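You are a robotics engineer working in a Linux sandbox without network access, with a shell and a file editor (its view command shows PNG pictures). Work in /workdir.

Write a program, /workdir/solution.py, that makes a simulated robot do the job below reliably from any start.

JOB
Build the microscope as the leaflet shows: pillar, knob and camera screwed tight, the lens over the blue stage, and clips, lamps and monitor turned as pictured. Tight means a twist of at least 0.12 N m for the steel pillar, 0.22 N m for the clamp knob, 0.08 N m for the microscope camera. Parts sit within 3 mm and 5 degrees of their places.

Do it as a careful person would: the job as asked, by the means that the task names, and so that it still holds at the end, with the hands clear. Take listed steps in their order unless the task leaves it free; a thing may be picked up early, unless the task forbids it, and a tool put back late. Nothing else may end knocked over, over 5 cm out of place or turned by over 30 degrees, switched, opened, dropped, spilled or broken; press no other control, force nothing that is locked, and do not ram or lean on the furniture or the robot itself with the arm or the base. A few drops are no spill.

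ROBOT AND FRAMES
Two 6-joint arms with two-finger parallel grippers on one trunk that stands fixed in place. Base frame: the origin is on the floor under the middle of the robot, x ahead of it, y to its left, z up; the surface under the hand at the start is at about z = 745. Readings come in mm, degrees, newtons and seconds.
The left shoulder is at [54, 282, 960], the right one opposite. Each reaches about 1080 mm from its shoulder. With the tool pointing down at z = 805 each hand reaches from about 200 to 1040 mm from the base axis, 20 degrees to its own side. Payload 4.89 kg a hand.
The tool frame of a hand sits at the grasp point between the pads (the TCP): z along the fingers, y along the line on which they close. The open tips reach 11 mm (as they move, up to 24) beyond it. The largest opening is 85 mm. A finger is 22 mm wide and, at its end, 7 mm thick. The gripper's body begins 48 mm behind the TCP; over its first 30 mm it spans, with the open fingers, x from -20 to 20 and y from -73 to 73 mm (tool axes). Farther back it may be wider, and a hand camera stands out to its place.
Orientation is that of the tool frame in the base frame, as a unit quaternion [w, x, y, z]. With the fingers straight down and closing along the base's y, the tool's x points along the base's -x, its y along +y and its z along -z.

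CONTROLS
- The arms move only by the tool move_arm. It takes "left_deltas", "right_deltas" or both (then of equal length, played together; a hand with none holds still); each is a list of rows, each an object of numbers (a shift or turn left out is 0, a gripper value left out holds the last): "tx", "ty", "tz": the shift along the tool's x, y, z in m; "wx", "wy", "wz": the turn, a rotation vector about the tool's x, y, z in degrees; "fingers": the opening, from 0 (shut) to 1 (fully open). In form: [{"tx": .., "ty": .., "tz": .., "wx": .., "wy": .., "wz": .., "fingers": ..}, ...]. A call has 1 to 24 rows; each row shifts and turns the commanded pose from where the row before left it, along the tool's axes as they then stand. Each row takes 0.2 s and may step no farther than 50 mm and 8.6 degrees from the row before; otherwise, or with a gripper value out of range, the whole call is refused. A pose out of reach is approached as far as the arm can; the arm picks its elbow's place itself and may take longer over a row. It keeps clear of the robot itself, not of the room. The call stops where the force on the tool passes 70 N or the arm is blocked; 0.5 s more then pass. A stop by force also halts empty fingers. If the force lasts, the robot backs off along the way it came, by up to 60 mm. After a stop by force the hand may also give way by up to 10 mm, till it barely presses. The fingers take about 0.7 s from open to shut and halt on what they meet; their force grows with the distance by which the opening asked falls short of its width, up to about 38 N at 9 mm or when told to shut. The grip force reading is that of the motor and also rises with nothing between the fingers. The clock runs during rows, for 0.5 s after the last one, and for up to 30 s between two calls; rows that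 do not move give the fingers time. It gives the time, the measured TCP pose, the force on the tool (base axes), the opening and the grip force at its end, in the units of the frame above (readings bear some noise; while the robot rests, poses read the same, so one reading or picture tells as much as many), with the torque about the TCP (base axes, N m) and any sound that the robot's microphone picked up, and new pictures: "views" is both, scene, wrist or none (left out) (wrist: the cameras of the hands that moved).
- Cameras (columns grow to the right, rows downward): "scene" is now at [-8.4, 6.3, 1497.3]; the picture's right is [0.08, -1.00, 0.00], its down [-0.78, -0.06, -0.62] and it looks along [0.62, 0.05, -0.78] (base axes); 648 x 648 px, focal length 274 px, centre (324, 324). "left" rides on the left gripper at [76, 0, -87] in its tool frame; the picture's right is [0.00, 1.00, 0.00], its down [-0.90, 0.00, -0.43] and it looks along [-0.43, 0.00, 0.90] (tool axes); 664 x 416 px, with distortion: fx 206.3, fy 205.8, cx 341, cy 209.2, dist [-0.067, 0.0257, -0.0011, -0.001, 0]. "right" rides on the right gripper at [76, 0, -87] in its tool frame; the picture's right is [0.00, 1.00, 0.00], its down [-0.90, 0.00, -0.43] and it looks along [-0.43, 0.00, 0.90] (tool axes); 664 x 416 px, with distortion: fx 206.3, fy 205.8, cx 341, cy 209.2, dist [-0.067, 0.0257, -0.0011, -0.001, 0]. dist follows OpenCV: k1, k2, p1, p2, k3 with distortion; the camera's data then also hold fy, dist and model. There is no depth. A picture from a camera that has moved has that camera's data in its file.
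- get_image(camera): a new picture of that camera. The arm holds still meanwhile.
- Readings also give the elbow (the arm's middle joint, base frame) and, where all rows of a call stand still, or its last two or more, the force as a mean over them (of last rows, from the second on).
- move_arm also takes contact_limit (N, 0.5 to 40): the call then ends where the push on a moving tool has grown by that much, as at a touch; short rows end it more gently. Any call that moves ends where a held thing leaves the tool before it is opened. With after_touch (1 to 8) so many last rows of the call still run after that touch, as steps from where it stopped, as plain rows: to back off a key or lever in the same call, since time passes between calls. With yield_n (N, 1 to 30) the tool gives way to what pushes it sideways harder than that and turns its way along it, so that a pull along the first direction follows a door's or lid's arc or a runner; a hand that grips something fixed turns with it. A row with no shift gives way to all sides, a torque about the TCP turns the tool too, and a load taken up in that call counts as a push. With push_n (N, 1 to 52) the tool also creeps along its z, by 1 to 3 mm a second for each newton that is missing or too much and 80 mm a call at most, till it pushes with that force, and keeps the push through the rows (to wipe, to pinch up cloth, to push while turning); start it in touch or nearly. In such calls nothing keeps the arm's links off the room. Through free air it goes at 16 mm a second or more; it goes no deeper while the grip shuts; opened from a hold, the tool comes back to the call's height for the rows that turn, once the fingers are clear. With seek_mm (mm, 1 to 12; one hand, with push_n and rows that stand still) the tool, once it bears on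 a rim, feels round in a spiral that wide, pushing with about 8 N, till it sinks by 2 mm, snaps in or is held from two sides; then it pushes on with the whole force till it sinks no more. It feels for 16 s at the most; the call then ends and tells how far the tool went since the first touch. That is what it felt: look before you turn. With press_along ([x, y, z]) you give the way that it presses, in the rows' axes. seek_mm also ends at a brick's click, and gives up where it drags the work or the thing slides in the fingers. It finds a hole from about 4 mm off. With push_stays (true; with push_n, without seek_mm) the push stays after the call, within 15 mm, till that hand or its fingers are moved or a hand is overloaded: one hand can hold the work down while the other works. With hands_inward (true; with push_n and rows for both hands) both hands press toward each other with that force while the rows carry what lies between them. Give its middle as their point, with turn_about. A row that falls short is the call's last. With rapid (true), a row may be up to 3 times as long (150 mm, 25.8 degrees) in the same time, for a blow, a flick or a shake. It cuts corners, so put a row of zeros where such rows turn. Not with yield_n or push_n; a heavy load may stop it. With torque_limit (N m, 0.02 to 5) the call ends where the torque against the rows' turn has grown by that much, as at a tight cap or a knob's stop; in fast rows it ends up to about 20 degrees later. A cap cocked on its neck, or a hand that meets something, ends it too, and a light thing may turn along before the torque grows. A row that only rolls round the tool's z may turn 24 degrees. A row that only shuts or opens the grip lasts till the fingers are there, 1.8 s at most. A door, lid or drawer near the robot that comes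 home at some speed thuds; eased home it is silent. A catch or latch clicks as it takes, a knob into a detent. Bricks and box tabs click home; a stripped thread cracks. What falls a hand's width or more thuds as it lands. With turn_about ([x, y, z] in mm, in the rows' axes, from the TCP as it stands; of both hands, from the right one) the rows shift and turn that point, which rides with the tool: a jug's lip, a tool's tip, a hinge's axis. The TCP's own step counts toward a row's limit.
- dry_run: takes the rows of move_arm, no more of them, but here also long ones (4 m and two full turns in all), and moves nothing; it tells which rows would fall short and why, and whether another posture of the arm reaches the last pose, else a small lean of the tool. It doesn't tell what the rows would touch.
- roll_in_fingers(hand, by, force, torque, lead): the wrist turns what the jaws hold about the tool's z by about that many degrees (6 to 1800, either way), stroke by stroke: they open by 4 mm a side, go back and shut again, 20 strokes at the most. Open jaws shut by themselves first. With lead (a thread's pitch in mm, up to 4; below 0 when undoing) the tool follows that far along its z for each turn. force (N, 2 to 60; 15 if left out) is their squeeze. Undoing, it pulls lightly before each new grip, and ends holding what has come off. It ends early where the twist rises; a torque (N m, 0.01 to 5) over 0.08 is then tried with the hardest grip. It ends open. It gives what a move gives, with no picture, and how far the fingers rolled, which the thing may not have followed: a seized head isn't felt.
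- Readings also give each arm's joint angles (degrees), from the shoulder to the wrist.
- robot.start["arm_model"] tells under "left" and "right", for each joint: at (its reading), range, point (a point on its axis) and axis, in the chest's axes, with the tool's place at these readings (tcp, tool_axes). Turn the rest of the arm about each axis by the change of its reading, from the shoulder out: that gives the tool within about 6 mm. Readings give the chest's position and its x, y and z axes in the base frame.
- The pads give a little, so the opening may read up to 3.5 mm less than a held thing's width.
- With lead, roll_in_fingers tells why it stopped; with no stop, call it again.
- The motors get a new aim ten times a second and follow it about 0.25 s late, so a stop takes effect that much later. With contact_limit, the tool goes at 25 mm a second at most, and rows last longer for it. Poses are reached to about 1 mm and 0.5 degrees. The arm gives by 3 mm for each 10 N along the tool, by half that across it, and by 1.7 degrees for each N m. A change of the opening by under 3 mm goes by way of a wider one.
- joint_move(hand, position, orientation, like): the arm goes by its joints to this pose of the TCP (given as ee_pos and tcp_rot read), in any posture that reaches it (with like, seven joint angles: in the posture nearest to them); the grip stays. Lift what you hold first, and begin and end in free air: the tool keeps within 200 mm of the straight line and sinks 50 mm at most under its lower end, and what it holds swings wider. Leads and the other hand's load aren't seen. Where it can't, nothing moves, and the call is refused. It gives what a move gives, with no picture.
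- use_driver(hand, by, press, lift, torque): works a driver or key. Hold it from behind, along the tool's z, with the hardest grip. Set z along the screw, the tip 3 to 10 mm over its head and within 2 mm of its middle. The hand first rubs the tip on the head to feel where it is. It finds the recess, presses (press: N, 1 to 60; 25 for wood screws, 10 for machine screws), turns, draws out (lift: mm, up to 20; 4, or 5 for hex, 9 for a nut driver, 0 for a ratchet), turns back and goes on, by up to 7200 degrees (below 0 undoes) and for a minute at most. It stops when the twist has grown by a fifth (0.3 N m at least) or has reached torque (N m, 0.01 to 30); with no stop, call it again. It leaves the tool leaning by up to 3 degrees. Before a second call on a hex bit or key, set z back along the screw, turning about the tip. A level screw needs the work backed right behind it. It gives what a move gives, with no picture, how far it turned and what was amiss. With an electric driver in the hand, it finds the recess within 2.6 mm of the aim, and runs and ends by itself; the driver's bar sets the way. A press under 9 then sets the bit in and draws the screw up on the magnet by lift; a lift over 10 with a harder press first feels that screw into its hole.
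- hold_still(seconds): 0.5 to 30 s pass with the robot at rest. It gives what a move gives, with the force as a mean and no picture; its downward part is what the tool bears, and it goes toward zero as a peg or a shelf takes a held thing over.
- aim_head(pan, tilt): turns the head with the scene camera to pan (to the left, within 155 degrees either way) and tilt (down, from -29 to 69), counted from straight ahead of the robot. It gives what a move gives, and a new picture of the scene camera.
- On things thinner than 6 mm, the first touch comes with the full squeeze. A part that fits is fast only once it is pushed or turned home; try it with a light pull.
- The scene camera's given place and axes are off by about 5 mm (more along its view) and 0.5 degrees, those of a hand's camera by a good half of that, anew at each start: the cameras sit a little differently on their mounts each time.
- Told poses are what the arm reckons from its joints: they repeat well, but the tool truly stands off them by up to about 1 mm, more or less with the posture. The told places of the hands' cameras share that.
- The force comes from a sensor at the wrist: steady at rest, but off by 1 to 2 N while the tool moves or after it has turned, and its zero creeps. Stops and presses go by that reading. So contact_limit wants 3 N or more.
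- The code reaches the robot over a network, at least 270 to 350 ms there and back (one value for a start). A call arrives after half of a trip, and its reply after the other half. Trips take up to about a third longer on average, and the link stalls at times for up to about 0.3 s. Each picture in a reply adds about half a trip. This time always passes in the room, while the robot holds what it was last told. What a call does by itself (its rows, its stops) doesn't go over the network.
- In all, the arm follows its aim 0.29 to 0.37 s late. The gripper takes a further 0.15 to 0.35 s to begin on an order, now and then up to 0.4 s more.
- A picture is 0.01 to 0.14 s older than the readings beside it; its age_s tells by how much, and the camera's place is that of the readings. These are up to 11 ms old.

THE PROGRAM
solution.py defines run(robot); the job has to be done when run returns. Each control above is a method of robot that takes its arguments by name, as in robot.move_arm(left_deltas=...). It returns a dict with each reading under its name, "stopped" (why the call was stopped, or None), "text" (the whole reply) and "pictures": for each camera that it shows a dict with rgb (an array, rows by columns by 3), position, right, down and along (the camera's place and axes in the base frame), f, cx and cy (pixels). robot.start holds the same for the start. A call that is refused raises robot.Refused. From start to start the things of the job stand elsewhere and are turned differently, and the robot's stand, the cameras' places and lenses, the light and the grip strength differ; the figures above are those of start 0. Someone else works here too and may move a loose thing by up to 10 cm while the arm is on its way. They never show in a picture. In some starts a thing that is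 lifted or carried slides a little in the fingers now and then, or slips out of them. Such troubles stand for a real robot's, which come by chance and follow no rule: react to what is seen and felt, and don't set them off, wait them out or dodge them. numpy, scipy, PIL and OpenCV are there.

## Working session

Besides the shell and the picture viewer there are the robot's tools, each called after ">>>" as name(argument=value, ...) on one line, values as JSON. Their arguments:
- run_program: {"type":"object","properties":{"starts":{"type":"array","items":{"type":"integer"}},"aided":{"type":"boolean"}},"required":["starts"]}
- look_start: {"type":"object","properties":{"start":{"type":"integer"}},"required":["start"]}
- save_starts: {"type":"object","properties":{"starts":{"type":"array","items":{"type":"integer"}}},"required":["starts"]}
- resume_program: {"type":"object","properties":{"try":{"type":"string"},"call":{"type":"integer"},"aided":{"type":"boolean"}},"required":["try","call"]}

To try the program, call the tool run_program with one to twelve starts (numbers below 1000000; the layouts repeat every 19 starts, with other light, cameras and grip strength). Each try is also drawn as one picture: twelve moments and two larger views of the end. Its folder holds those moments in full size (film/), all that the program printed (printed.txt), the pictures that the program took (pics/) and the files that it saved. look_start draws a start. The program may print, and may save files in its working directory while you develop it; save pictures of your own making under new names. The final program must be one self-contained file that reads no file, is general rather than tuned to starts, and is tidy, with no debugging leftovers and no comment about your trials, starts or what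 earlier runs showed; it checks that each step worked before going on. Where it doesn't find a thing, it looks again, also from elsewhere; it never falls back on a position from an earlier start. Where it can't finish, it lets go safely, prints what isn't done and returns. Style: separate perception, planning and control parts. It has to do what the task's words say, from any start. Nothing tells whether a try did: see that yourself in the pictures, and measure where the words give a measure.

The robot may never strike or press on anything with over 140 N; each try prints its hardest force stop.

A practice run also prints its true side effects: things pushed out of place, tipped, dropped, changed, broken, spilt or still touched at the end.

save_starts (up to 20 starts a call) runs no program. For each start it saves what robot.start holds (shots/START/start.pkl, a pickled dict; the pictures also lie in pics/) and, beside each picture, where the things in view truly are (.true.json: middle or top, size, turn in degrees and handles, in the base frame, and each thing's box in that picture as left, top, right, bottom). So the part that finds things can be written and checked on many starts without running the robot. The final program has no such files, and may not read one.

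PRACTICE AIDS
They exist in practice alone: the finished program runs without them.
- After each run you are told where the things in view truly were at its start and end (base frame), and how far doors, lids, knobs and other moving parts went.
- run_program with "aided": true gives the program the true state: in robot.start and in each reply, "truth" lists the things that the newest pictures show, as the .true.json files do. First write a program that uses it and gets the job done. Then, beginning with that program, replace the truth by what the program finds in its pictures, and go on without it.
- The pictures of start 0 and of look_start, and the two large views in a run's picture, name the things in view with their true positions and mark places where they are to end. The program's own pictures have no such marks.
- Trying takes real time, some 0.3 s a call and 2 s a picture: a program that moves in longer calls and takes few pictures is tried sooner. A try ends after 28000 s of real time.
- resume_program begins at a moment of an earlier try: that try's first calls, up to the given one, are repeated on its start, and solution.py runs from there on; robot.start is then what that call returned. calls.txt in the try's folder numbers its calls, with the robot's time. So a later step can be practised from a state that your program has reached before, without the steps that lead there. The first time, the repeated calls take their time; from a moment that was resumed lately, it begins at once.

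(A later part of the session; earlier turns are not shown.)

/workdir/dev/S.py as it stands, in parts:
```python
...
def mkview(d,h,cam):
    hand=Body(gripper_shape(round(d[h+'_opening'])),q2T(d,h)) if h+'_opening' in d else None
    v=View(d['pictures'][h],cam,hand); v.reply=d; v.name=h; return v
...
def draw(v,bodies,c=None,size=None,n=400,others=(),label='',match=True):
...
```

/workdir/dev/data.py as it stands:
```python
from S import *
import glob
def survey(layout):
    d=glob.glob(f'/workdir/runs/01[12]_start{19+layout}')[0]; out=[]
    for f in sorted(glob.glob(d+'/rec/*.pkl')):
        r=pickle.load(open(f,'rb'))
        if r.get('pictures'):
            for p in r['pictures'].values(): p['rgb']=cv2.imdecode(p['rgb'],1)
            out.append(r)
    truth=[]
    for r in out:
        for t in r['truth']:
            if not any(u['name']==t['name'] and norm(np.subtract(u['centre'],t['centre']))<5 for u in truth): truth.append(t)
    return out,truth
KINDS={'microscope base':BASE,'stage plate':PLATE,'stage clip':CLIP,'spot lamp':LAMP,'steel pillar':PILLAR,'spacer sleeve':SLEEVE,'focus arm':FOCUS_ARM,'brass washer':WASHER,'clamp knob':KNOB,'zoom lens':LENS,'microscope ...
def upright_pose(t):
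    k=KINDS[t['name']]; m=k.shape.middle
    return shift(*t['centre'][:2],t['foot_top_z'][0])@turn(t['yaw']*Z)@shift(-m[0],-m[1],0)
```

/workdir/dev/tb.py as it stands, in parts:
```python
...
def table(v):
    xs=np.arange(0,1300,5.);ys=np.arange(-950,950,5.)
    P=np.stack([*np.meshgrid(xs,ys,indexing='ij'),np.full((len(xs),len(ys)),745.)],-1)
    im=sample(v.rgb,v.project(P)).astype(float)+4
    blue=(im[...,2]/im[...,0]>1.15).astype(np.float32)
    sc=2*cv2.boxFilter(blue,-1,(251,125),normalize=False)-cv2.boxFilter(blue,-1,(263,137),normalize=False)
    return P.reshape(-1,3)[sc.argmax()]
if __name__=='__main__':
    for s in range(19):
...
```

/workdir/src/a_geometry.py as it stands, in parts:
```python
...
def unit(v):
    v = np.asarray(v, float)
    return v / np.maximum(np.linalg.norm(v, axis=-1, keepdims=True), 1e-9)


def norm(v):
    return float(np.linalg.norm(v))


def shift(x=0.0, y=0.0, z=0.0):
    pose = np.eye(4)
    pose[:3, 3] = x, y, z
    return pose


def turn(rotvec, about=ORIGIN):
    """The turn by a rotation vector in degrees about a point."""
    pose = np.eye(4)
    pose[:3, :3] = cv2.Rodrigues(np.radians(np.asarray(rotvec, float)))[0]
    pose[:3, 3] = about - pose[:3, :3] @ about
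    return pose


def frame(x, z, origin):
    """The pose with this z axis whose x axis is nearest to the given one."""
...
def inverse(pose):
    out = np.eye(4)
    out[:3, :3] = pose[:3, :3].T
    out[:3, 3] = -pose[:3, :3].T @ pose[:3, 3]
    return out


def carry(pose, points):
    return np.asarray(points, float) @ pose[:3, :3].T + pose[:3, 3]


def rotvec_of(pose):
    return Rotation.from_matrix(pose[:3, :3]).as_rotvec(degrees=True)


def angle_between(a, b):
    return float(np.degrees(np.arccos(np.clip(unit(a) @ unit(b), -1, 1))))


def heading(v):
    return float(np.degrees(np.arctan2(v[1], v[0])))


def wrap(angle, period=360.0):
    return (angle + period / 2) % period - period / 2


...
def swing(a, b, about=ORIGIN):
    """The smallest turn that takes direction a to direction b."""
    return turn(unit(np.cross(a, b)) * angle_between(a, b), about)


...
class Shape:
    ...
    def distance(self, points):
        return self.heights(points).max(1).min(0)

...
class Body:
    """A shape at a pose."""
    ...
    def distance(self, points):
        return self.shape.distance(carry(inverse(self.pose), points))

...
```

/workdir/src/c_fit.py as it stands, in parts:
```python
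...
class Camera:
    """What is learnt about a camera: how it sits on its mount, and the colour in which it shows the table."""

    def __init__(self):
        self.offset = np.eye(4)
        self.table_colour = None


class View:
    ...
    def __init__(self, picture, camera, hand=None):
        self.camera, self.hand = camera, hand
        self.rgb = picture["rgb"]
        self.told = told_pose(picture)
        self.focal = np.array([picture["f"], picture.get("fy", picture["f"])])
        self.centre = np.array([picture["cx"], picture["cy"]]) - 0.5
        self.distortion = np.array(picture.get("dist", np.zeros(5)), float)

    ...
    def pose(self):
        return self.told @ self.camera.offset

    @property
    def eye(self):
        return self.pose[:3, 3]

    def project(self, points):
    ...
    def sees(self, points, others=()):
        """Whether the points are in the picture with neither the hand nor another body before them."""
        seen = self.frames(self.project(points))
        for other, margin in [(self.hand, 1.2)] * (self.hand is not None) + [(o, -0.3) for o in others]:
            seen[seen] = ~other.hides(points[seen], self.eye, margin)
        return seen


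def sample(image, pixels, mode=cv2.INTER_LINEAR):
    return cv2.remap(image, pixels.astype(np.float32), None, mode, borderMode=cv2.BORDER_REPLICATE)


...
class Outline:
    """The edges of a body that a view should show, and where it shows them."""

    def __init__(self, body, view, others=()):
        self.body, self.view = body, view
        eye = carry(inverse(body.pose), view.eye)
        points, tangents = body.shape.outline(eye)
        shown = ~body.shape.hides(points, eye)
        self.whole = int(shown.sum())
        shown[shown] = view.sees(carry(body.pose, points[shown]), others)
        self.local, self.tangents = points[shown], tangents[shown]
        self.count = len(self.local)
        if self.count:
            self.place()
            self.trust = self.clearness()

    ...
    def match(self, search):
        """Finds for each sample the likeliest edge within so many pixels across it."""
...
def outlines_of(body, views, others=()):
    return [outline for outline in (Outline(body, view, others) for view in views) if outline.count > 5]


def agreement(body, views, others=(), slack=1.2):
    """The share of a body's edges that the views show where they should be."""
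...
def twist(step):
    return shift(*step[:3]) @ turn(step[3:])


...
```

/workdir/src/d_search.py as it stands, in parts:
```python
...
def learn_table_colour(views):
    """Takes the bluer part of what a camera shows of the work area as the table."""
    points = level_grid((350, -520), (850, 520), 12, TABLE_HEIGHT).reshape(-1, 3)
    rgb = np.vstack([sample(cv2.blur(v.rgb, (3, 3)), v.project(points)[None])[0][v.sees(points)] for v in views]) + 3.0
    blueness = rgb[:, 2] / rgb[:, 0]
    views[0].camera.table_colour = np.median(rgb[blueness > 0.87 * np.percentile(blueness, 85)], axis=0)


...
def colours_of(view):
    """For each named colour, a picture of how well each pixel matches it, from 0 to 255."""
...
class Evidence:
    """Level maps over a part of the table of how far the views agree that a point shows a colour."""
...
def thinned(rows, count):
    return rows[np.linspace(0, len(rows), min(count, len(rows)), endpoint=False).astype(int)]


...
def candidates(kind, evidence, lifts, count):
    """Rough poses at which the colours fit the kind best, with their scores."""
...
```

```bash
cd /workdir && python3 - <<'EOF'
s=open('src/c_fit.py').read()
s=s.replace('''    """What is learnt about a camera: how it sits on its mount, and the colour in which it shows the table."""

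    def __init__(self):
        self.offset = np.eye(4)
        self.table_colour = None
''','''    """What is learnt about a camera."""

    def __init__(self):
        self.offset = np.eye(4)     # how it sits on its mount
        self.bias = np.eye(4)       # the shift that brings its arm's readings into the frame common to both arms
        self.table_colour = None
''')
s=s.replace("self.camera, self.hand = camera, hand\n","self.camera, self.told_hand = camera, hand\n")
s=s.replace('''        return self.told @ self.camera.offset
''','''        return self.camera.bias @ self.told @ self.camera.offset

    @property
    def hand(self):
        return self.told_hand and Body(self.told_hand.shape, self.camera.bias @ self.told_hand.pose)
''')
s+='''

def calibrate(views, base):
    """Finds how a hand's camera sits from views of the base and of the open pads; gives the base's pose."""
    camera, base = views[0].camera, Body(base.shape, base.pose)
    first, axes = base.pose, shift(*base.middle)
    total = np.r_[np.zeros(6), camera.offset[:3, 3], rotvec_of(camera.offset)]
    for search in (10, 8, 6, 5, 4, 3, 3, 2, 2, 1.5, 1.5):
        fine = search <= 3
        stiffness = np.diag(1 / np.array([20, 20, 1 if fine else 0.05, 0.02, 0.02, 10, 4, 4, 6, 0.2, 0.2, 0.2]) ** 2)
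        left, right = stiffness.copy(), -stiffness @ total
        pads = [Outline(Body(OPEN_PADS, view.hand.pose), view, masked=False) for view in views if fine]
        for outline in outlines_of(base, views) + pads:
            outline.match(search)
            rows = np.hstack([outline.rows(axes) * (outline.body is base), -outline.rows(outline.view.pose)])
            weighted = rows.T * outline.weight / (0.5 * search) ** 2 * (1 if outline.body is base else 0.2)
            left += weighted @ rows
            right += weighted @ outline.miss
        total += np.linalg.solve(left, right)
        base.pose, camera.offset = axes @ twist(total[:6]) @ inverse(axes) @ first, twist(total[6:])
    return base.pose
'''
s=s.replace("def __init__(self, body, view, others=()):","def __init__(self, body, view, others=(), masked=True):")
s=s.replace("        shown[shown] = view.sees(carry(body.pose, points[shown]), others)\n","        if masked:\n            shown[shown] = view.sees(carry(body.pose, points[shown]), others)\n")
open('src/c_fit.py','w').write(s)
EOF
cat > /tmp/o.py <<'EOF'
import sys; sys.path.insert(0,'/workdir/dev')
from data import *
import time
ims=[]
for s in range(19):
    R,T=survey(s); C={h:Camera() for h in ('left','right')}; V=[mkview(r,h,C[h]) for r in R[2:] for h in r['pictures']]
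    B=Body(BASE.shape,upright_pose([t for t in T if 'base' in t['name']][0])); txt=str(s); t0=time.time()
    for h in C:
        W=[v for v in V if v.name==h][-4:]; P=calibrate(W,B); txt+=' | %s %.2f cam %s %s a%.2f'%(P[:3,3]-B.pose[:3,3],wrap(heading(P[:3,0])-heading(B.pose[:3,0])),C[h].offset[:3,3].round(1),rotvec_of(C[h].offset).round(1),agreement(Body(BASE.shape,P),W))
    print(txt,'%.1fs'%(time.time()-t0))
EOF
python3 /tmp/o.py
```

```text
0 | [ 0.78 -0.24 -0.24] 0.16 cam [ 0.3  0.4 -2. ] [ 0.2  0.3 -0. ] a0.72 | [ 1.14  0.57 -0.08] -0.09 cam [-1.2  1.8 -2.5] [ 0.1 -0.1  0.2] a0.75 0.7s
1 | [ 0.76  0.52 -0.2 ] 0.15 cam [ 1.6 -1.6 -0.8] [ 0.1  0.2 -0.3] a0.73 | [ 0.04 -0.42 -1.13] -0.13 cam [ 2.4 -1.6 -4.6] [ 0.1 -0.2  0. ] a0.71 0.6s
2 | [ 0.25  0.07 -0.68] 0.09 cam [ 1.4  1.3 -4.7] [-0.2  0.2 -0.3] a0.70 | [-0.5  -0.04 -0.04] -0.04 cam [1.8 1.9 4.5] [-0.1  0.1 -0.2] a0.66 0.6s
3 | [-0.71  0.3  -0.46] -0.22 cam [ 1.9 -0.7  1. ] [ 0.   0.1 -0.3] a0.73 | [-0.96  0.13 -0.84] -0.30 cam [3.4 2.5 0.9] [0.1 0.  0.2] a0.77 0.6s
4 | [ 0.43  0.2  -0.34] 0.50 cam [-1.1  0.9  7.4] [ 0.   0.1 -0.2] a0.70 | [-1.35 -0.73 -0.87] 0.26 cam [ 1.2 -2.3  7.4] [-0.   0.2  0.3] a0.71 0.6s
5 | [ 0.23 -1.14 -0.15] -0.15 cam [-2.3  2.4 -4.2] [-0.1 -0.2 -0.1] a0.72 | [ 0.32  0.14 -0.5 ] -0.22 cam [-1.3 -1.9 -1.2] [ 0.  -0.2  0.1] a0.70 0.6s
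6 | [-0.96 -0.12 -0.14] 0.08 cam [-0.2  3.2  1.2] [-0.2  0.1 -0.2] a0.71 | [-0.41 -0.25 -0.21] -0.19 cam [ 1.  -0.7  1.7] [ 0.1 -0.   0.2] a0.76 0.6s
7 | [ 0.43 -0.84 -0.24] 0.48 cam [-1.1  1.4 -0.2] [-0.2  0.2 -0. ] a0.73 | [-0.27 -0.23 -0.66] 0.44 cam [-0.   0.7 10.1] [ 0.1  0.2 -0.3] a0.70 0.6s
8 | [-0.93 -0.64 -0.57] -0.07 cam [ 2.4  3.4 -1.5] [ 0.3  0.1 -0. ] a0.74 | [-1.31 -0.77  0.02] -0.45 cam [2.4 2.  6.7] [0.2 0.1 0.2] a0.72 0.6s
9 | [-0.4   0.51 -1.02] 0.40 cam [-0.4 -3.1 -2.3] [ 0.5  0.1 -0.3] a0.73 | [-0.54 -0.22 -0.76] 0.02 cam [-0.5 -0.3 -4.5] [ 0.  -0.2 -0. ] a0.72 0.6s
10 | [ 0.27 -0.38  0.15] 0.46 cam [-0.5 -5.2  4.5] [0.3 0.1 0.1] a0.73 | [-0.81 -0.58 -0.02] 0.09 cam [ 0.1 -1.4  1.1] [ 0.4 -0.2  0.6] a0.69 0.6s
11 | [-0.45 -0.19 -0.76] 0.30 cam [-2.6  0.8  1.7] [ 0.1  0.1 -0. ] a0.71 | [-0.54 -0.07 -0.35] 0.30 cam [-0.5 -1.4 -1.1] [ 0.5 -0.1 -0. ] a0.70 0.6s
12 | [ 0.65 -0.25 -0.42] -0.36 cam [ 1.6 -2.3  0.1] [0.2 0.3 0.1] a0.70 | [ 1.25 -0.07 -0.85] -0.49 cam [ 0.4  6.1 -3.6] [-0.1  0.1  0.2] a0.73 0.6s
13 | [-0.52  0.6  -0.66] 0.09 cam [-1.7 -2.4 -2.7] [-0.   0.  -0.2] a0.74 | [-0.68  1.49 -0.21] -0.17 cam [ 2.5  1.2 -3.1] [ 0.2 -0.2  0.4] a0.75 0.6s
14 | [ 0.33 -0.69 -0.45] 0.03 cam [ 2.2 -0.5 -2.7] [0.  0.3 0.2] a0.72 | [-1.02 -0.16 -0.17] -0.03 cam [-4.9  1.2  7.4] [-0.   0.3 -0.1] a0.73 0.6s
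15 | [-1.32  0.47 -0.36] 0.21 cam [ 0.4 -1.5 -5.2] [0.5 0.2 0.4] a0.71 | [-0.74 -0.36  0.11] -0.01 cam [ 1.5 -1.8 -0.4] [ 0.  -0.2  0.4] a0.72 0.6s
16 | [-0.29 -0.76 -0.21] -0.16 cam [-0.9 -0.3 -0.3] [ 0.1  0.1 -0.4] a0.71 | [-0.18 -0.05 -0.53] -0.45 cam [-0.  -0.5  0.6] [ 0.  -0.5  0.3] a0.73 0.6s
17 | [ 0.31 -0.19 -0.51] -0.11 cam [-3.4  3.  -3.5] [-0.   0.1 -0.2] a0.72 | [ 0.59 -0.13 -0.34] -0.25 cam [-1.   1.8 -1.9] [ 0.3 -0.  -0. ] a0.70 0.6s
18 | [-0.52 -0.84 -0.8 ] 0.20 cam [-2.6  0.9  5.3] [0.  0.1 0. ] a0.70 | [ 0.4  -1.41 -0.54] 0.02 cam [ 0.  -2.7 -5.6] [ 0.1 -0.4  0.2] a0.72 0.6s
```

```bash
cd /workdir && git init -q 2>/dev/null; mv src/e_kinematics.py src/f_kinematics.py; cat > src/e_world.py <<'EOF'


# ======================================================================================
# Perception: what stands where
# ======================================================================================

LEVEL_PLAY = np.array([8, 8, 0.01, 0.01, 0.01, 15])
FREE_PLAY = np.array([8, 8, 6, 20, 20, 15])
WIDE_SEARCH = (7, 5, 4, 3, 2, 1.5)
RECOGNISED = 0.4


@dataclass(eq=False)
class Thing(Body):
    kind: Kind = None
    slot: Slot = None                           # where it is built in
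    views: list = field(default_factory=list)   # views that show it where it is now


def canonical(kind, pose):
    """Among the poses that look the same, the one whose z and y axes point most nearly up."""
    if kind.reversible and pose[2, 2] < 0:
        pose = pose @ turn(180 * X, kind.shape.middle * Z)
    if kind.period < 360 and abs(pose[2, 2]) < 0.999:
        spin = heading(pose[2, :2]) - 90
        pose = pose @ turn((spin - wrap(spin, kind.period) if kind.period else spin) * Z)
    return pose


def best_views(body, views, others, count):
    points = carry(body.pose, thinned(body.shape.skin, 14))
    near = sorted(views, key=lambda view: norm(view.eye - body.middle))[:3 * count]
    worth = {view: view.sees(points, others).mean() ** 2 / norm(view.eye - body.middle) ** 2 for view in near}
    return [view for view in sorted(near, key=worth.get, reverse=True)[:count] if worth[view] > 0.12 * max(worth.values())]


def colour_match(body, views, others):
    """How well the visible parts of a body show their colours."""
    matches = []
    for solid, skin in zip(body.shape.solids, body.shape.skins):
        if solid.colour:
            points = thinned(skin, 24)
            points = carry(body.pose, points + 2.5 * unit(skin.mean(0) - points))
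            seen = [sample(colours_of(view)[solid.colour], view.project(points)[None])[0][view.sees(points, others)]
                    for view in views]
            matches.append(np.concatenate(seen + [[100] * 2]).mean() / 255)
    return float(np.mean(matches))


class World:
    """The table, the walls beside it and the things on it."""

    def __init__(self):
        self.table = None
        self.walls = []
        self.things = []

    def add(self, kind, pose, views=()):
        self.things.append(Thing(kind.shape, pose, kind, views=list(views)))
        return self.things[-1]

    def all_of(self, *kinds):
        return [thing for thing in self.things if thing.kind in kinds]

    @property
    def base(self):
        return self.all_of(BASE)[0]

    @property
    def floors(self):
        return self.all_of(PEG_BOARD, PARTS_BOARD, BASE)

    def built_in(self, slot):
        return next((thing for thing in self.things if thing.slot is slot), None)

    def seat(self, slot):
        """Where a slot's part belongs, given where its host is."""
        host = self.all_of(slot.host)[0].pose
        return (host if slot.host.period else frame(self.base.pose[:3, 0], Z, host[:3, 3])) @ slot.seat

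    def around(self, body, reach=160):
        return [thing for thing in self.things
                if thing is not body and norm(thing.middle - body.middle) < reach + thing.shape.reach]

    def floor_heights(self, points, grown=0.0):
        """The height of the table, board, rail or base under each point."""
        heights = np.full(len(points), TABLE_HEIGHT)
        for floor in self.floors:
            for solid in (solid for solid in floor.shape.solids if isinstance(solid, Block)):
                pose = floor.pose @ solid.pose
                over = (np.abs(carry(inverse(pose), points)[:, :2]) < solid.half[:2] + grown).all(1)
                heights[over] = np.maximum(heights[over], pose[2, 3] + solid.half[2])
        return heights

    def laid_flat(self, kind, pose):
        """The nearest pose in which the part lies flat on what is under it."""
        pose = canonical(kind, pose)
        rest = max(kind.rests, key=lambda r: r[2, :3] @ pose[2, :3])
        pose = swing(pose[:3, :3] @ rest[2, :3], Z, carry(pose, kind.shape.middle)) @ pose
        skin = carry(pose, kind.shape.skin)
        return shift(z=-(skin[:, 2] - self.floor_heights(skin, -1.5)).min()) @ pose

    def settle(self, kind, body, views, searches=WIDE_SEARCH):
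        """Fits a loose part: lying flat, unless the views show it to lean. Gives the pose and its agreement."""
        others = [thing for thing in self.around(body) if thing.kind not in (PEG_BOARD, PARTS_BOARD, LEAFLET)]
        views = best_views(body, views, others, 4)
        level = fit(body, views, LEVEL_PLAY, others, searches=searches[:2])
        free = fit(level, views, FREE_PLAY, others, searches=searches[1:])
        flat = fit(Body(kind.shape, self.laid_flat(kind, free.pose)), views, LEVEL_PLAY, others, searches=searches[-4:])
        skin = flat.skin()
        propped = np.ptp(self.floor_heights(skin, 4)) > 2 or any(other.distance(skin).min() < 3 for other in others)
        flat_score, free_score = agreement(flat, views, others), agreement(free, views, others)
        if free_score > flat_score + (0.03 if propped else 0.12):
            return canonical(kind, free.pose), free_score - 0.03
        return flat.pose, flat_score

    def find(self, kind, evidence):
        """The pose of a part of this kind that is not yet known, or None."""
        results = [(0.0, 0.0, None)]
        for rough, pose in candidates(kind, evidence, (0, 10, 19), 10):
            body = Body(kind.shape, pose)
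            if rough < 0.6 * results[-1][1] and max(r[0] for r in results) > 0.45:
                break
            body.pose, edges = self.settle(kind, body, evidence.views)
            others = self.around(body)
            views = best_views(body, evidence.views, others, 4)
            buried = max([np.mean(other.distance(body.skin()) < -2) for other in others], default=0)
            colours = colour_match(body, views, [o for o in others if o not in self.floors])
            self.log.append((kind.name, rough, edges, colours, buried, body.pose))
            if buried < 0.15:
                results.append((edges * np.sqrt(colours), rough, body.pose))
        score, _, pose = max(results, key=lambda result: result[0])
        return pose if score > 0.25 else None

    def read_overview(self, view):
        """Finds the table, the leaflet, the base and the boards in a picture of the head's camera."""
        learn_table_colour([view])
        rough = candidates(TABLE, Evidence([view], (100, -900), (1250, 900), 8), [0], 1)[0][1]
        self.table = fit(Body(TABLE.shape, rough), [view], LEVEL_PLAY)
        self.table.pose = frame(self.table.pose[:3, 0] * np.sign(self.table.pose[0, 0]), Z, self.table.pose[:3, 3])
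        evidence = Evidence([view], *self.table_area(), 5)
        for kind in (LEAFLET, BASE):
            self.add(kind, fit(Body(kind.shape, candidates(kind, evidence, [0], 1)[0][1]), [view], LEVEL_PLAY).pose)
        boards = [pose for _, pose in candidates(PEG_BOARD, evidence, [0], 12)]
        for pose in (boards[0], next(pose for pose in boards if gap(pose, boards[0])[0] > 220)):
            self.add(PEG_BOARD, pose)

    def table_area(self, border=30):
        skin = self.table.skin()
        return skin.min(0) - border, skin.max(0) + border

    def sharpen(self, thing, views, kinds, turns):
        """Tells by nearer views what a large thing is, which way round it stands and just where."""
        views = best_views(thing, views, (), 4)
        fits = [(kind, fit(Body(kind.shape, turn(angle * Z, thing.middle) @ thing.pose), views, 2 * LEVEL_PLAY,
                           searches=(14, 10) + WIDE_SEARCH)) for kind in kinds for angle in turns]
        thing.kind, best = max(fits, key=lambda result: agreement(result[1], views))
        thing.shape, thing.pose = best.shape, best.pose
        return [round(agreement(f[1], views), 2) for f in fits]
EOF
cat > dev/t_find.py <<'EOF'
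import sys; sys.path.insert(0,'/workdir/dev')
from data import *
import time
cv2.setNumThreads(1)
def setup(s):
    R,T=survey(s); W=World(); W.log=[]; W.read_overview(mkview(R[1],'scene',Camera()))
    C={h:Camera() for h in ('left','right')}; V=[mkview(r,h,C[h]) for r in R[2:] for h in r['pictures']]
    for h in C:
        U=[v for v in V if v.name==h]; learn_table_colour(U)
        if h=='left': a=W.sharpen(W.base,U[-3:],[BASE],(0,180))
        P=calibrate(U[-4:],W.base)
        if h=='left': W.base.pose=shift(z=745-P[2,3])@P
        C[h].bias=shift(*(W.base.pose[:3,3]-P[:3,3]))
    b=[W.sharpen(t,V,(PEG_BOARD,PARTS_BOARD),(0,180)) for t in W.all_of(PEG_BOARD)]; l=W.sharpen(W.all_of(LEAFLET)[0],V,[LEAFLET],[0])
    print(s,np.array(a),np.array(b).ravel(),np.array(l),[(t.kind.name[:3],round(heading(t.pose[:3,0]))) for t in W.floors[1:]])
    return W,V,T
if __name__=='__main__':
  ims=[]
  for s in map(int,sys.argv[2:]):
    t0=time.time(); W,V,T=setup(s); txt=''
    for group in ((FOCUS_ARM,MONITOR,CAMERA,PLATE,WASHER,LENS,SLEEVE),(PILLAR,KNOB,LAMP,LAMP),(CLIP,CLIP)):
        E=Evidence(V,*W.table_area(),2.5,[t for t in W.things if t.kind not in (PEG_BOARD,PARTS_BOARD)],W.floors[1:])
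        for k in group:
            W.log=[]; P=W.find(k,E)
            def err(P): return min(norm((carry(P,k.shape.middle)-t['centre'])) for t in T if KINDS.get(t['name']) is k)
            if P is not None: th=W.add(k,P)
            good=[l for l in W.log if err(l[5])<5]; bad=[l for l in W.log if err(l[5])>=12 and l[4]<0.15]
            sc=lambda l:l[2]*np.sqrt(l[3]); mine=[l for l in W.log if l[5] is P]
            txt+=' %s %.2f/%.2f'%(k.name.split()[-1][:4],sc(mine[0]) if mine else 0,max(map(sc,bad),default=0))
            t=None if P is None else min((t for t in T if KINDS.get(t['name']) is k),key=lambda t:norm(carry(P,k.shape.middle)-t['centre']))
            if P is None or err(P)>3 or abs(angle_between(P[:3,2],Z)-t['tilt'])>6:
                print('   FAIL',k.name,P is not None and (round(err(P),1),round(angle_between(P[:3,2],Z)),t['tilt']),[(np.round(l[1:5],2).tolist(),round(err(l[5]))) for l in W.log[:5]])
                if P is not None: ims+=[draw(v,[th],n=250,label=f'{s} {k.name}') for v in best_views(th,V,[],2)]
    print('  ',txt,'%.0fs'%(time.time()-t0))
  if ims: cv2.imwrite(sys.argv[1],mosaic(ims,6))
EOF
export OPENBLAS_NUM_THREADS=1; python3 dev/t_find.py /tmp/a.png 0 1 2 3 4 5 6 7 8 9 > /tmp/1.txt 2>&1 & python3 dev/t_find.py /tmp/b.png 10 11 12 13 14 15 16 17 18 > /tmp/2.txt 2>&1; wait; cat /tmp/1.txt /tmp/2.txt
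```

```text
0 [0.5  0.37] [0.54 0.55 0.58 0.58 0.43 0.4  0.71 0.73] [0.64] [('par', 90), ('par', -90)]
   FAIL steel pillar (850.0, 90, 0) [([0.67, 0.39, 0.72, 0.0], 854), ([0.64, 0.36, 0.68, 0.0], 844), ([0.64, 0.38, 0.68, 0.0], 835), ([0.64, 0.09, 0.26, 0.0], 296), ([0.62, 0.38, 0.79, 0.0], 850)]
    arm 0.57/0.19 moni 0.54/0.30 came 0.51/0.23 plat 0.63/0.00 wash 0.69/0.00 lens 0.46/0.00 slee 0.69/0.22 pill 0.34/0.34 knob 0.55/0.18 lamp 0.58/0.38 lamp 0.38/0.28 clip 0.74/0.35 clip 0.62/0.35 25s
1 [0.42 0.33] [0.55 0.55 0.57 0.56 0.4  0.39 0.72 0.71] [0.61] [('par', 90), ('par', 87)]
    arm 0.59/0.29 moni 0.50/0.29 came 0.55/0.18 plat 0.73/0.00 wash 0.74/0.00 lens 0.48/0.16 slee 0.62/0.20 pill 0.60/0.42 knob 0.63/0.34 lamp 0.55/0.33 lamp 0.48/0.24 clip 0.66/0.34 clip 0.57/0.34 27s
2 [0.38 0.46] [0.49 0.5  0.5  0.5  0.4  0.37 0.68 0.69] [0.59] [('par', -92), ('par', -91)]
   FAIL stage clip (516.3, 173, 0) [([0.77, 0.27, 0.55, 0.0], 756), ([0.76, 0.25, 0.43, 0.0], 746), ([0.76, 0.19, 0.51, 0.0], 723), ([0.73, 0.19, 0.5, 0.0], 723), ([0.73, 0.29, 0.85, 0.0], 278)]
   FAIL stage clip (273.7, 180, 0) [([0.77, 0.27, 0.55, 0.0], 756), ([0.76, 0.25, 0.43, 0.0], 746), ([0.76, 0.19, 0.51, 0.0], 723), ([0.73, 0.19, 0.5, 0.0], 723), ([0.73, 0.29, 0.85, 0.0], 278)]
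    arm 0.51/0.14 moni 0.69/0.26 came 0.55/0.32 plat 0.74/0.00 wash 0.73/0.00 lens 0.45/0.20 slee 0.58/0.00 pill 0.50/0.38 knob 0.42/0.23 lamp 0.65/0.38 lamp 0.60/0.38 clip 0.35/0.35 clip 0.31/0.31 26s
3 [0.34 0.42] [0.51 0.55 0.58 0.58 0.39 0.37 0.72 0.71] [0.53] [('par', -90), ('par', 90)]
    arm 0.57/0.19 moni 0.65/0.31 came 0.53/0.34 plat 0.71/0.00 wash 0.76/0.00 lens 0.49/0.21 slee 0.70/0.25 pill 0.60/0.38 knob 0.61/0.33 lamp 0.54/0.21 lamp 0.51/0.21 clip 0.72/0.52 clip 0.64/0.52 26s
4 [0.38 0.31] [0.48 0.42 0.77 0.79 0.48 0.51 0.55 0.54] [0.46] [('par', -90), ('par', 93)]
   FAIL steel pillar (816.2, 97, 0) [([0.63, 0.38, 0.76, 0.0], 841), ([0.62, 0.33, 0.63, 0.0], 852), ([0.62, 0.38, 0.63, 0.0], 830), ([0.61, 0.38, 0.76, 0.0], 841), ([0.61, 0.34, 0.75, 0.0], 830)]
    arm 0.63/0.23 moni 0.51/0.24 came 0.46/0.17 plat 0.67/0.00 wash 0.76/0.00 lens 0.54/0.17 slee 0.61/0.23 pill 0.35/0.35 knob 0.55/0.18 lamp 0.61/0.35 lamp 0.57/0.35 clip 0.68/0.29 clip 0.60/0.29 26s
5 [0.39 0.33] [0.49 0.52 0.53 0.54 0.44 0.42 0.73 0.73] [0.53] [('par', -94), ('par', -90)]
   FAIL steel pillar (837.9, 90, 0) [([0.59, 0.19, 0.62, 0.0], 705), ([0.54, 0.42, 0.6, 0.0], 850), ([0.54, 0.17, 0.28, 0.0], 426), ([0.54, 0.13, 0.51, 0.0], 756), ([0.52, 0.4, 0.55, 0.28], 552)]
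   FAIL spot lamp (4.5, 100, 108) [([0.72, 0.57, 0.43, 0.0], 2), ([0.6, 0.45, 0.81, 0.05], 4), ([0.48, 0.43, 0.35, 0.0], 27), ([0.44, 0.16, 0.5, 0.0], 409), ([0.43, 0.19, 0.45, 0.0], 437)]
   FAIL stage clip (164.7, 4, 0) [([0.78, 0.38, 0.76, 0.0], 521), ([0.75, 0.35, 0.73, 0.0], 521), ([0.74, 0.36, 0.98, 0.12], 165), ([0.73, 0.33, 0.96, 0.11], 189), ([0.72, 0.32, 0.97, 0.11], 190)]
   FAIL stage clip (357.1, 0, 0) [([0.78, 0.38, 0.76, 0.0], 521), ([0.75, 0.35, 0.73, 0.0], 521), ([0.74, 0.39, 0.68, 0.13], 166), ([0.73, 0.32, 0.95, 0.13], 189), ([0.72, 0.32, 0.96, 0.09], 190)]
    arm 0.63/0.28 moni 0.66/0.21 came 0.54/0.27 plat 0.75/0.00 wash 0.78/0.00 lens 0.44/0.20 slee 0.67/0.18 pill 0.34/0.34 knob 0.63/0.26 lamp 0.55/0.32 lamp 0.41/0.25 clip 0.36/0.36 clip 0.35/0.35 28s
6 [0.26 0.3 ] [0.46 0.49 0.51 0.51 0.24 0.23 0.6  0.6 ] [0.47] [('par', 82), ('par', 100)]
   FAIL microscope camera (7.0, 90, 0) [([0.5, 0.57, 0.58, 0.0], 7), ([0.43, 0.38, 0.47, 0.0], 1), ([0.41, 0.26, 0.21, 0.0], 759), ([0.41, 0.16, 0.34, 0.0], 709), ([0.41, 0.27, 0.44, 0.0], 719)]
   FAIL steel pillar (852.4, 96, 0) [([0.66, 0.39, 0.58, 0.0], 877), ([0.65, 0.36, 0.57, 0.0], 871), ([0.65, 0.36, 0.56, 0.0], 860), ([0.63, 0.36, 0.8, 0.0], 856), ([0.63, 0.37, 0.8, 0.0], 852)]
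   FAIL spot lamp (4.3, 99, 106) [([0.56, 0.35, 0.66, 0.11], 9), ([0.54, 0.41, 0.84, 0.04], 4), ([0.53, 0.22, 0.85, 0.0], 28), ([0.46, 0.31, 0.49, 0.02], 257), ([0.44, 0.18, 0.67, 0.0], 294)]
   FAIL spot lamp (3.6, 102, 106) [([0.56, 0.35, 0.66, 0.11], 9), ([0.54, 0.44, 0.49, 0.02], 4), ([0.53, 0.21, 0.8, 0.13], 30), ([0.46, 0.31, 0.49, 0.02], 257), ([0.44, 0.18, 0.67, 0.0], 294)]
    arm 0.63/0.31 moni 0.54/0.26 came 0.43/0.18 plat 0.68/0.00 wash 0.65/0.00 lens 0.44/0.18 slee 0.61/0.12 pill 0.33/0.33 knob 0.56/0.21 lamp 0.37/0.23 lamp 0.31/0.23 clip 0.73/0.34 clip 0.62/0.34 27s
7 [0.48 0.36] [0.47 0.45 0.77 0.75 0.49 0.57 0.57 0.56] [0.49] [('par', 90), ('peg', -87)]
    arm 0.65/0.26 moni 0.59/0.22 came 0.55/0.21 plat 0.70/0.00 wash 0.76/0.00 lens 0.50/0.19 slee 0.64/0.18 pill 0.52/0.35 knob 0.57/0.21 lamp 0.64/0.35 lamp 0.54/0.27 clip 0.75/0.37 clip 0.64/0.37 28s
8 [0.37 0.4 ] [0.48 0.48 0.49 0.49 0.18 0.37 0.65 0.66] [0.73] [('par', -91), ('par', -92)]
   FAIL small monitor (273.0, 16, 0) [([0.62, 0.65, 0.67, 0.0], 1), ([0.4, 0.17, 0.88, 0.0], 559), ([0.4, 0.22, 0.74, 0.0], 573), ([0.39, 0.39, 0.46, 0.0], 34), ([0.37, 0.2, 0.63, 0.0], 301)]
   FAIL clamp knob (2.6, 16, 42) [([0.6, 0.4, 0.88, 0.05], 3), ([0.58, 0.25, 0.84, 0.0], 343), ([0.58, 0.26, 0.61, 0.0], 330), ([0.58, 0.25, 0.83, 0.0], 359), ([0.55, 0.27, 0.87, 0.0], 359)]
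   FAIL stage clip (177.1, 180, 90) [([0.76, 0.2, 0.63, 0.0], 496), ([0.75, 0.25, 0.92, 0.0], 493), ([0.74, 0.23, 0.93, 0.0], 490), ([0.74, 0.25, 0.92, 0.0], 493), ([0.74, 0.31, 0.97, 0.0], 179)]
   FAIL stage clip (179.5, 180, 90) [([0.76, 0.2, 0.63, 0.0], 496), ([0.75, 0.25, 0.92, 0.0], 493), ([0.74, 0.23, 0.93, 0.0], 490), ([0.74, 0.25, 0.92, 0.0], 493), ([0.74, 0.27, 0.88, 0.08], 179)]
    arm 0.61/0.20 moni 0.56/0.56 came 0.51/0.26 plat 0.60/0.00 wash 0.74/0.00 lens 0.45/0.18 slee 0.61/0.20 pill 0.55/0.32 knob 0.38/0.25 lamp 0.55/0.30 lamp 0.47/0.21 clip 0.31/0.31 clip 0.31/0.31 29s
9 [0.35 0.28] [0.52 0.52 0.51 0.5  0.44 0.43 0.74 0.73] [0.49] [('peg', 86), ('par', 91)]
   FAIL stage clip (616.1, 180, 0) [([0.76, 0.22, 0.75, 0.0], 339), ([0.75, 0.33, 0.88, 0.0], 329), ([0.74, 0.23, 0.72, 0.0], 340), ([0.74, 0.27, 0.79, 0.0], 334), ([0.73, 0.22, 0.79, 0.0], 339)]
   FAIL stage clip (329.3, 0, 0) [([0.76, 0.22, 0.75, 0.0], 339), ([0.75, 0.33, 0.88, 0.0], 329), ([0.74, 0.23, 0.72, 0.0], 340), ([0.74, 0.27, 0.79, 0.0], 334), ([0.73, 0.22, 0.79, 0.0], 339)]
    arm 0.66/0.23 moni 0.49/0.27 came 0.47/0.33 plat 0.60/0.00 wash 0.75/0.00 lens 0.54/0.17 slee 0.56/0.25 pill 0.58/0.42 knob 0.64/0.27 lamp 0.58/0.33 lamp 0.50/0.29 clip 0.39/0.39 clip 0.31/0.31 26s
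10 [0.37 0.33] [0.36 0.32 0.62 0.61 0.4  0.45 0.46 0.4 ] [0.72] [('par', 90), ('par', 81)]
   FAIL spot lamp (1.5, 90, 99) [([0.63, 0.6, 0.39, 0.0], 2), ([0.49, 0.48, 0.64, 0.0], 1), ([0.46, 0.44, 0.39, 0.0], 27), ([0.45, 0.32, 0.5, 0.04], 170), ([0.44, 0.29, 0.52, 0.0], 5)]
   FAIL stage clip (4.7, 161, 23) [([0.75, 0.33, 0.69, 0.0], 107), ([0.75, 0.31, 0.75, 0.0], 113), ([0.74, 0.34, 0.74, 0.0], 104), ([0.72, 0.28, 0.88, 0.16], 560), ([0.72, 0.35, 0.87, 0.0], 2)]
   FAIL stage clip (4.2, 159, 23) [([0.75, 0.33, 0.69, 0.0], 107), ([0.75, 0.31, 0.75, 0.0], 113), ([0.74, 0.34, 0.74, 0.0], 104), ([0.72, 0.28, 0.88, 0.16], 560), ([0.72, 0.4, 0.89, 0.11], 1)]
    arm 0.44/0.18 moni 0.52/0.21 came 0.40/0.17 plat 0.59/0.00 wash 0.62/0.00 lens 0.37/0.18 slee 0.55/0.21 pill 0.47/0.42 knob 0.43/0.22 lamp 0.57/0.36 lamp 0.38/0.28 clip 0.49/0.31 clip 0.49/0.31 27s
11 [0.48 0.35] [0.42 0.4  0.78 0.79 0.54 0.6  0.6  0.6 ] [0.8] [('par', -91), ('par', 85)]
   FAIL steel pillar (867.5, 89, 0) [([0.66, 0.17, 0.64, 0.0], 870), ([0.65, 0.4, 0.59, 0.0], 886), ([0.64, 0.39, 0.55, 0.0], 878), ([0.64, 0.39, 0.76, 0.0], 871), ([0.62, 0.19, 0.66, 0.0], 853)]
   FAIL clamp knob (624.7, 73, 0) [([0.67, 0.57, 0.84, 0.0], 1), ([0.54, 0.26, 0.78, 0.0], 10), ([0.53, 0.21, 0.88, 0.0], 132), ([0.52, 0.25, 0.56, 0.0], 657), ([0.5, 0.19, 0.93, 0.0], 243)]
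    arm 0.60/0.20 moni 0.67/0.20 came 0.53/0.22 plat 0.74/0.00 wash 0.75/0.00 lens 0.41/0.16 slee 0.53/0.43 pill 0.38/0.38 knob 0.54/0.54 lamp 0.60/0.39 lamp 0.56/0.38 clip 0.74/0.38 clip 0.73/0.38 26s
12 [0.29 0.38] [0.53 0.6  0.61 0.61 0.15 0.15 0.72 0.7 ] [0.77] [('par', 86), ('par', 88)]
   FAIL steel pillar (833.3, 93, 0) [([0.7, 0.25, 0.79, 0.0], 852), ([0.69, 0.41, 0.75, 0.0], 843), ([0.69, 0.41, 0.71, 0.0], 837), ([0.64, 0.14, 0.39, 0.0], 635), ([0.63, 0.42, 0.79, 0.0], 840)]
    arm 0.60/0.24 moni 0.64/0.29 came 0.55/0.21 plat 0.68/0.00 wash 0.74/0.00 lens 0.51/0.19 slee 0.68/0.27 pill 0.38/0.38 knob 0.61/0.20 lamp 0.64/0.28 lamp 0.57/0.28 clip 0.75/0.34 clip 0.66/0.34 23s
13 [0.33 0.37] [0.48 0.5  0.5  0.5  0.36 0.36 0.7  0.69] [0.7] [('par', 83), ('par', 93)]
   FAIL steel pillar (872.0, 90, 0) [([0.68, 0.36, 0.73, 0.0], 866), ([0.66, 0.38, 0.75, 0.0], 874), ([0.65, 0.33, 0.74, 0.0], 880), ([0.62, 0.37, 0.83, 0.0], 857), ([0.62, 0.36, 0.84, 0.0], 869)]
   FAIL stage clip (108.6, 0, 0) [([0.78, 0.3, 0.96, 0.0], 118), ([0.78, 0.33, 0.55, 0.0], 744), ([0.74, 0.26, 0.92, 0.0], 115), ([0.73, 0.33, 0.64, 0.0], 738), ([0.71, 0.23, 0.32, 0.0], 716)]
   FAIL stage clip (108.1, 0, 0) [([0.78, 0.3, 0.96, 0.0], 118), ([0.78, 0.33, 0.55, 0.0], 744), ([0.74, 0.26, 0.92, 0.0], 115), ([0.73, 0.33, 0.64, 0.0], 738), ([0.71, 0.23, 0.32, 0.0], 716)]
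    arm 0.59/0.24 moni 0.61/0.30 came 0.48/0.21 plat 0.64/0.00 wash 0.70/0.00 lens 0.47/0.17 slee 0.65/0.19 pill 0.37/0.37 knob 0.60/0.28 lamp 0.59/0.32 lamp 0.54/0.25 clip 0.33/0.33 clip 0.31/0.31 24s
14 [0.44 0.34] [0.5  0.56 0.56 0.56 0.43 0.41 0.75 0.73] [0.78] [('peg', -90), ('par', 90)]
    arm 0.67/0.27 moni 0.58/0.24 came 0.60/0.15 plat 0.76/0.00 wash 0.74/0.00 lens 0.51/0.19 slee 0.70/0.21 pill 0.53/0.36 knob 0.58/0.17 lamp 0.62/0.37 lamp 0.54/0.34 clip 0.63/0.40 clip 0.55/0.40 24s
15 [0.33 0.27] [0.39 0.37 0.7  0.68 0.47 0.51 0.53 0.53] [0.71] [('par', 88), ('par', 85)]
   FAIL stage clip (151.6, 0, 0) [([0.78, 0.39, 0.9, 0.0], 152), ([0.76, 0.34, 0.91, 0.13], 639), ([0.74, 0.32, 0.88, 0.0], 152), ([0.72, 0.33, 0.93, 0.0], 154), ([0.72, 0.33, 0.91, 0.0], 153)]
   FAIL stage clip (151.2, 180, 0) [([0.78, 0.39, 0.65, 0.0], 152), ([0.76, 0.34, 0.91, 0.13], 639), ([0.74, 0.31, 0.88, 0.0], 152), ([0.72, 0.32, 0.92, 0.0], 153), ([0.72, 0.32, 0.86, 0.16], 153)]
    arm 0.50/0.30 moni 0.64/0.33 came 0.53/0.27 plat 0.67/0.00 wash 0.66/0.00 lens 0.37/0.17 slee 0.65/0.36 pill 0.57/0.38 knob 0.60/0.23 lamp 0.56/0.30 lamp 0.54/0.30 clip 0.37/0.37 clip 0.34/0.34 24s
16 [0.34 0.49] [0.39 0.39 0.72 0.7  0.43 0.47 0.46 0.46] [0.74] [('par', 90), ('peg', -93)]
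   FAIL brass washer (3.1, 0, 0) [([0.84, 0.55, 0.93, 0.0], 3)]
   FAIL steel pillar (827.8, 86, 0) [([0.71, 0.12, 0.6, 0.0], 296), ([0.67, 0.4, 0.71, 0.0], 836), ([0.65, 0.4, 0.71, 0.0], 843), ([0.65, 0.37, 0.56, 0.0], 854), ([0.65, 0.4, 0.55, 0.0], 846)]
   FAIL spot lamp (4.2, 87, 100) [([0.59, 0.54, 0.76, 0.12], 4), ([0.57, 0.37, 0.57, 0.0], 4), ([0.43, 0.25, 0.63, 0.14], 11), ([0.43, 0.14, 0.47, 0.0], 451), ([0.42, 0.31, 0.44, 0.0], 26)]
    arm 0.47/0.25 moni 0.40/0.28 came 0.42/0.19 plat 0.48/0.00 wash 0.53/0.00 lens 0.47/0.19 slee 0.51/0.26 pill 0.37/0.37 knob 0.50/0.21 lamp 0.55/0.21 lamp 0.47/0.21 clip 0.68/0.28 clip 0.57/0.28 29s
17 [0.33 0.41] [0.52 0.57 0.6  0.61 0.24 0.27 0.66 0.65] [0.8] [('par', -90), ('par', 86)]
   FAIL steel pillar (879.3, 90, 0) [([0.62, 0.42, 0.85, 0.0], 872), ([0.61, 0.44, 0.59, 0.0], 892), ([0.61, 0.36, 0.82, 0.0], 867), ([0.61, 0.39, 0.86, 0.0], 873), ([0.6, 0.39, 0.84, 0.0], 864)]
   FAIL stage clip (0.3, 180, 0) [([0.78, 0.58, 0.82, 0.0], 0), ([0.77, 0.35, 0.97, 0.0], 261), ([0.74, 0.36, 0.9, 0.0], 266), ([0.74, 0.31, 0.97, 0.0], 279), ([0.73, 0.33, 0.96, 0.0], 292)]
   FAIL stage clip (1.5, 173, 0) [([0.78, 0.67, 0.62, 0.0], 2), ([0.77, 0.35, 0.97, 0.0], 261), ([0.74, 0.36, 0.9, 0.0], 266), ([0.74, 0.31, 0.97, 0.0], 279), ([0.73, 0.33, 0.96, 0.0], 292)]
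    arm 0.58/0.26 moni 0.56/0.30 came 0.57/0.25 plat 0.67/0.00 wash 0.71/0.00 lens 0.39/0.19 slee 0.64/0.21 pill 0.39/0.39 knob 0.62/0.24 lamp 0.58/0.38 lamp 0.41/0.27 clip 0.53/0.35 clip 0.53/0.35 27s
18 [0.32 0.23] [0.5  0.54 0.54 0.54 0.4  0.38 0.66 0.64] [0.8] [('par', -90), ('par', 93)]
   FAIL microscope camera (3.5, 92, 0) [([0.44, 0.46, 0.5, 0.0], 6), ([0.41, 0.52, 0.53, 0.0], 4), ([0.39, 0.16, 0.45, 0.0], 688), ([0.39, 0.18, 0.39, 0.0], 806), ([0.39, 0.31, 0.15, 0.0], 696)]
    arm 0.62/0.26 moni 0.55/0.25 came 0.38/0.16 plat 0.60/0.00 wash 0.68/0.00 lens 0.51/0.00 slee 0.70/0.21 pill 0.52/0.38 knob 0.57/0.19 lamp 0.50/0.33 lamp 0.49/0.33 clip 0.55/0.28 clip 0.50/0.28 24s
```

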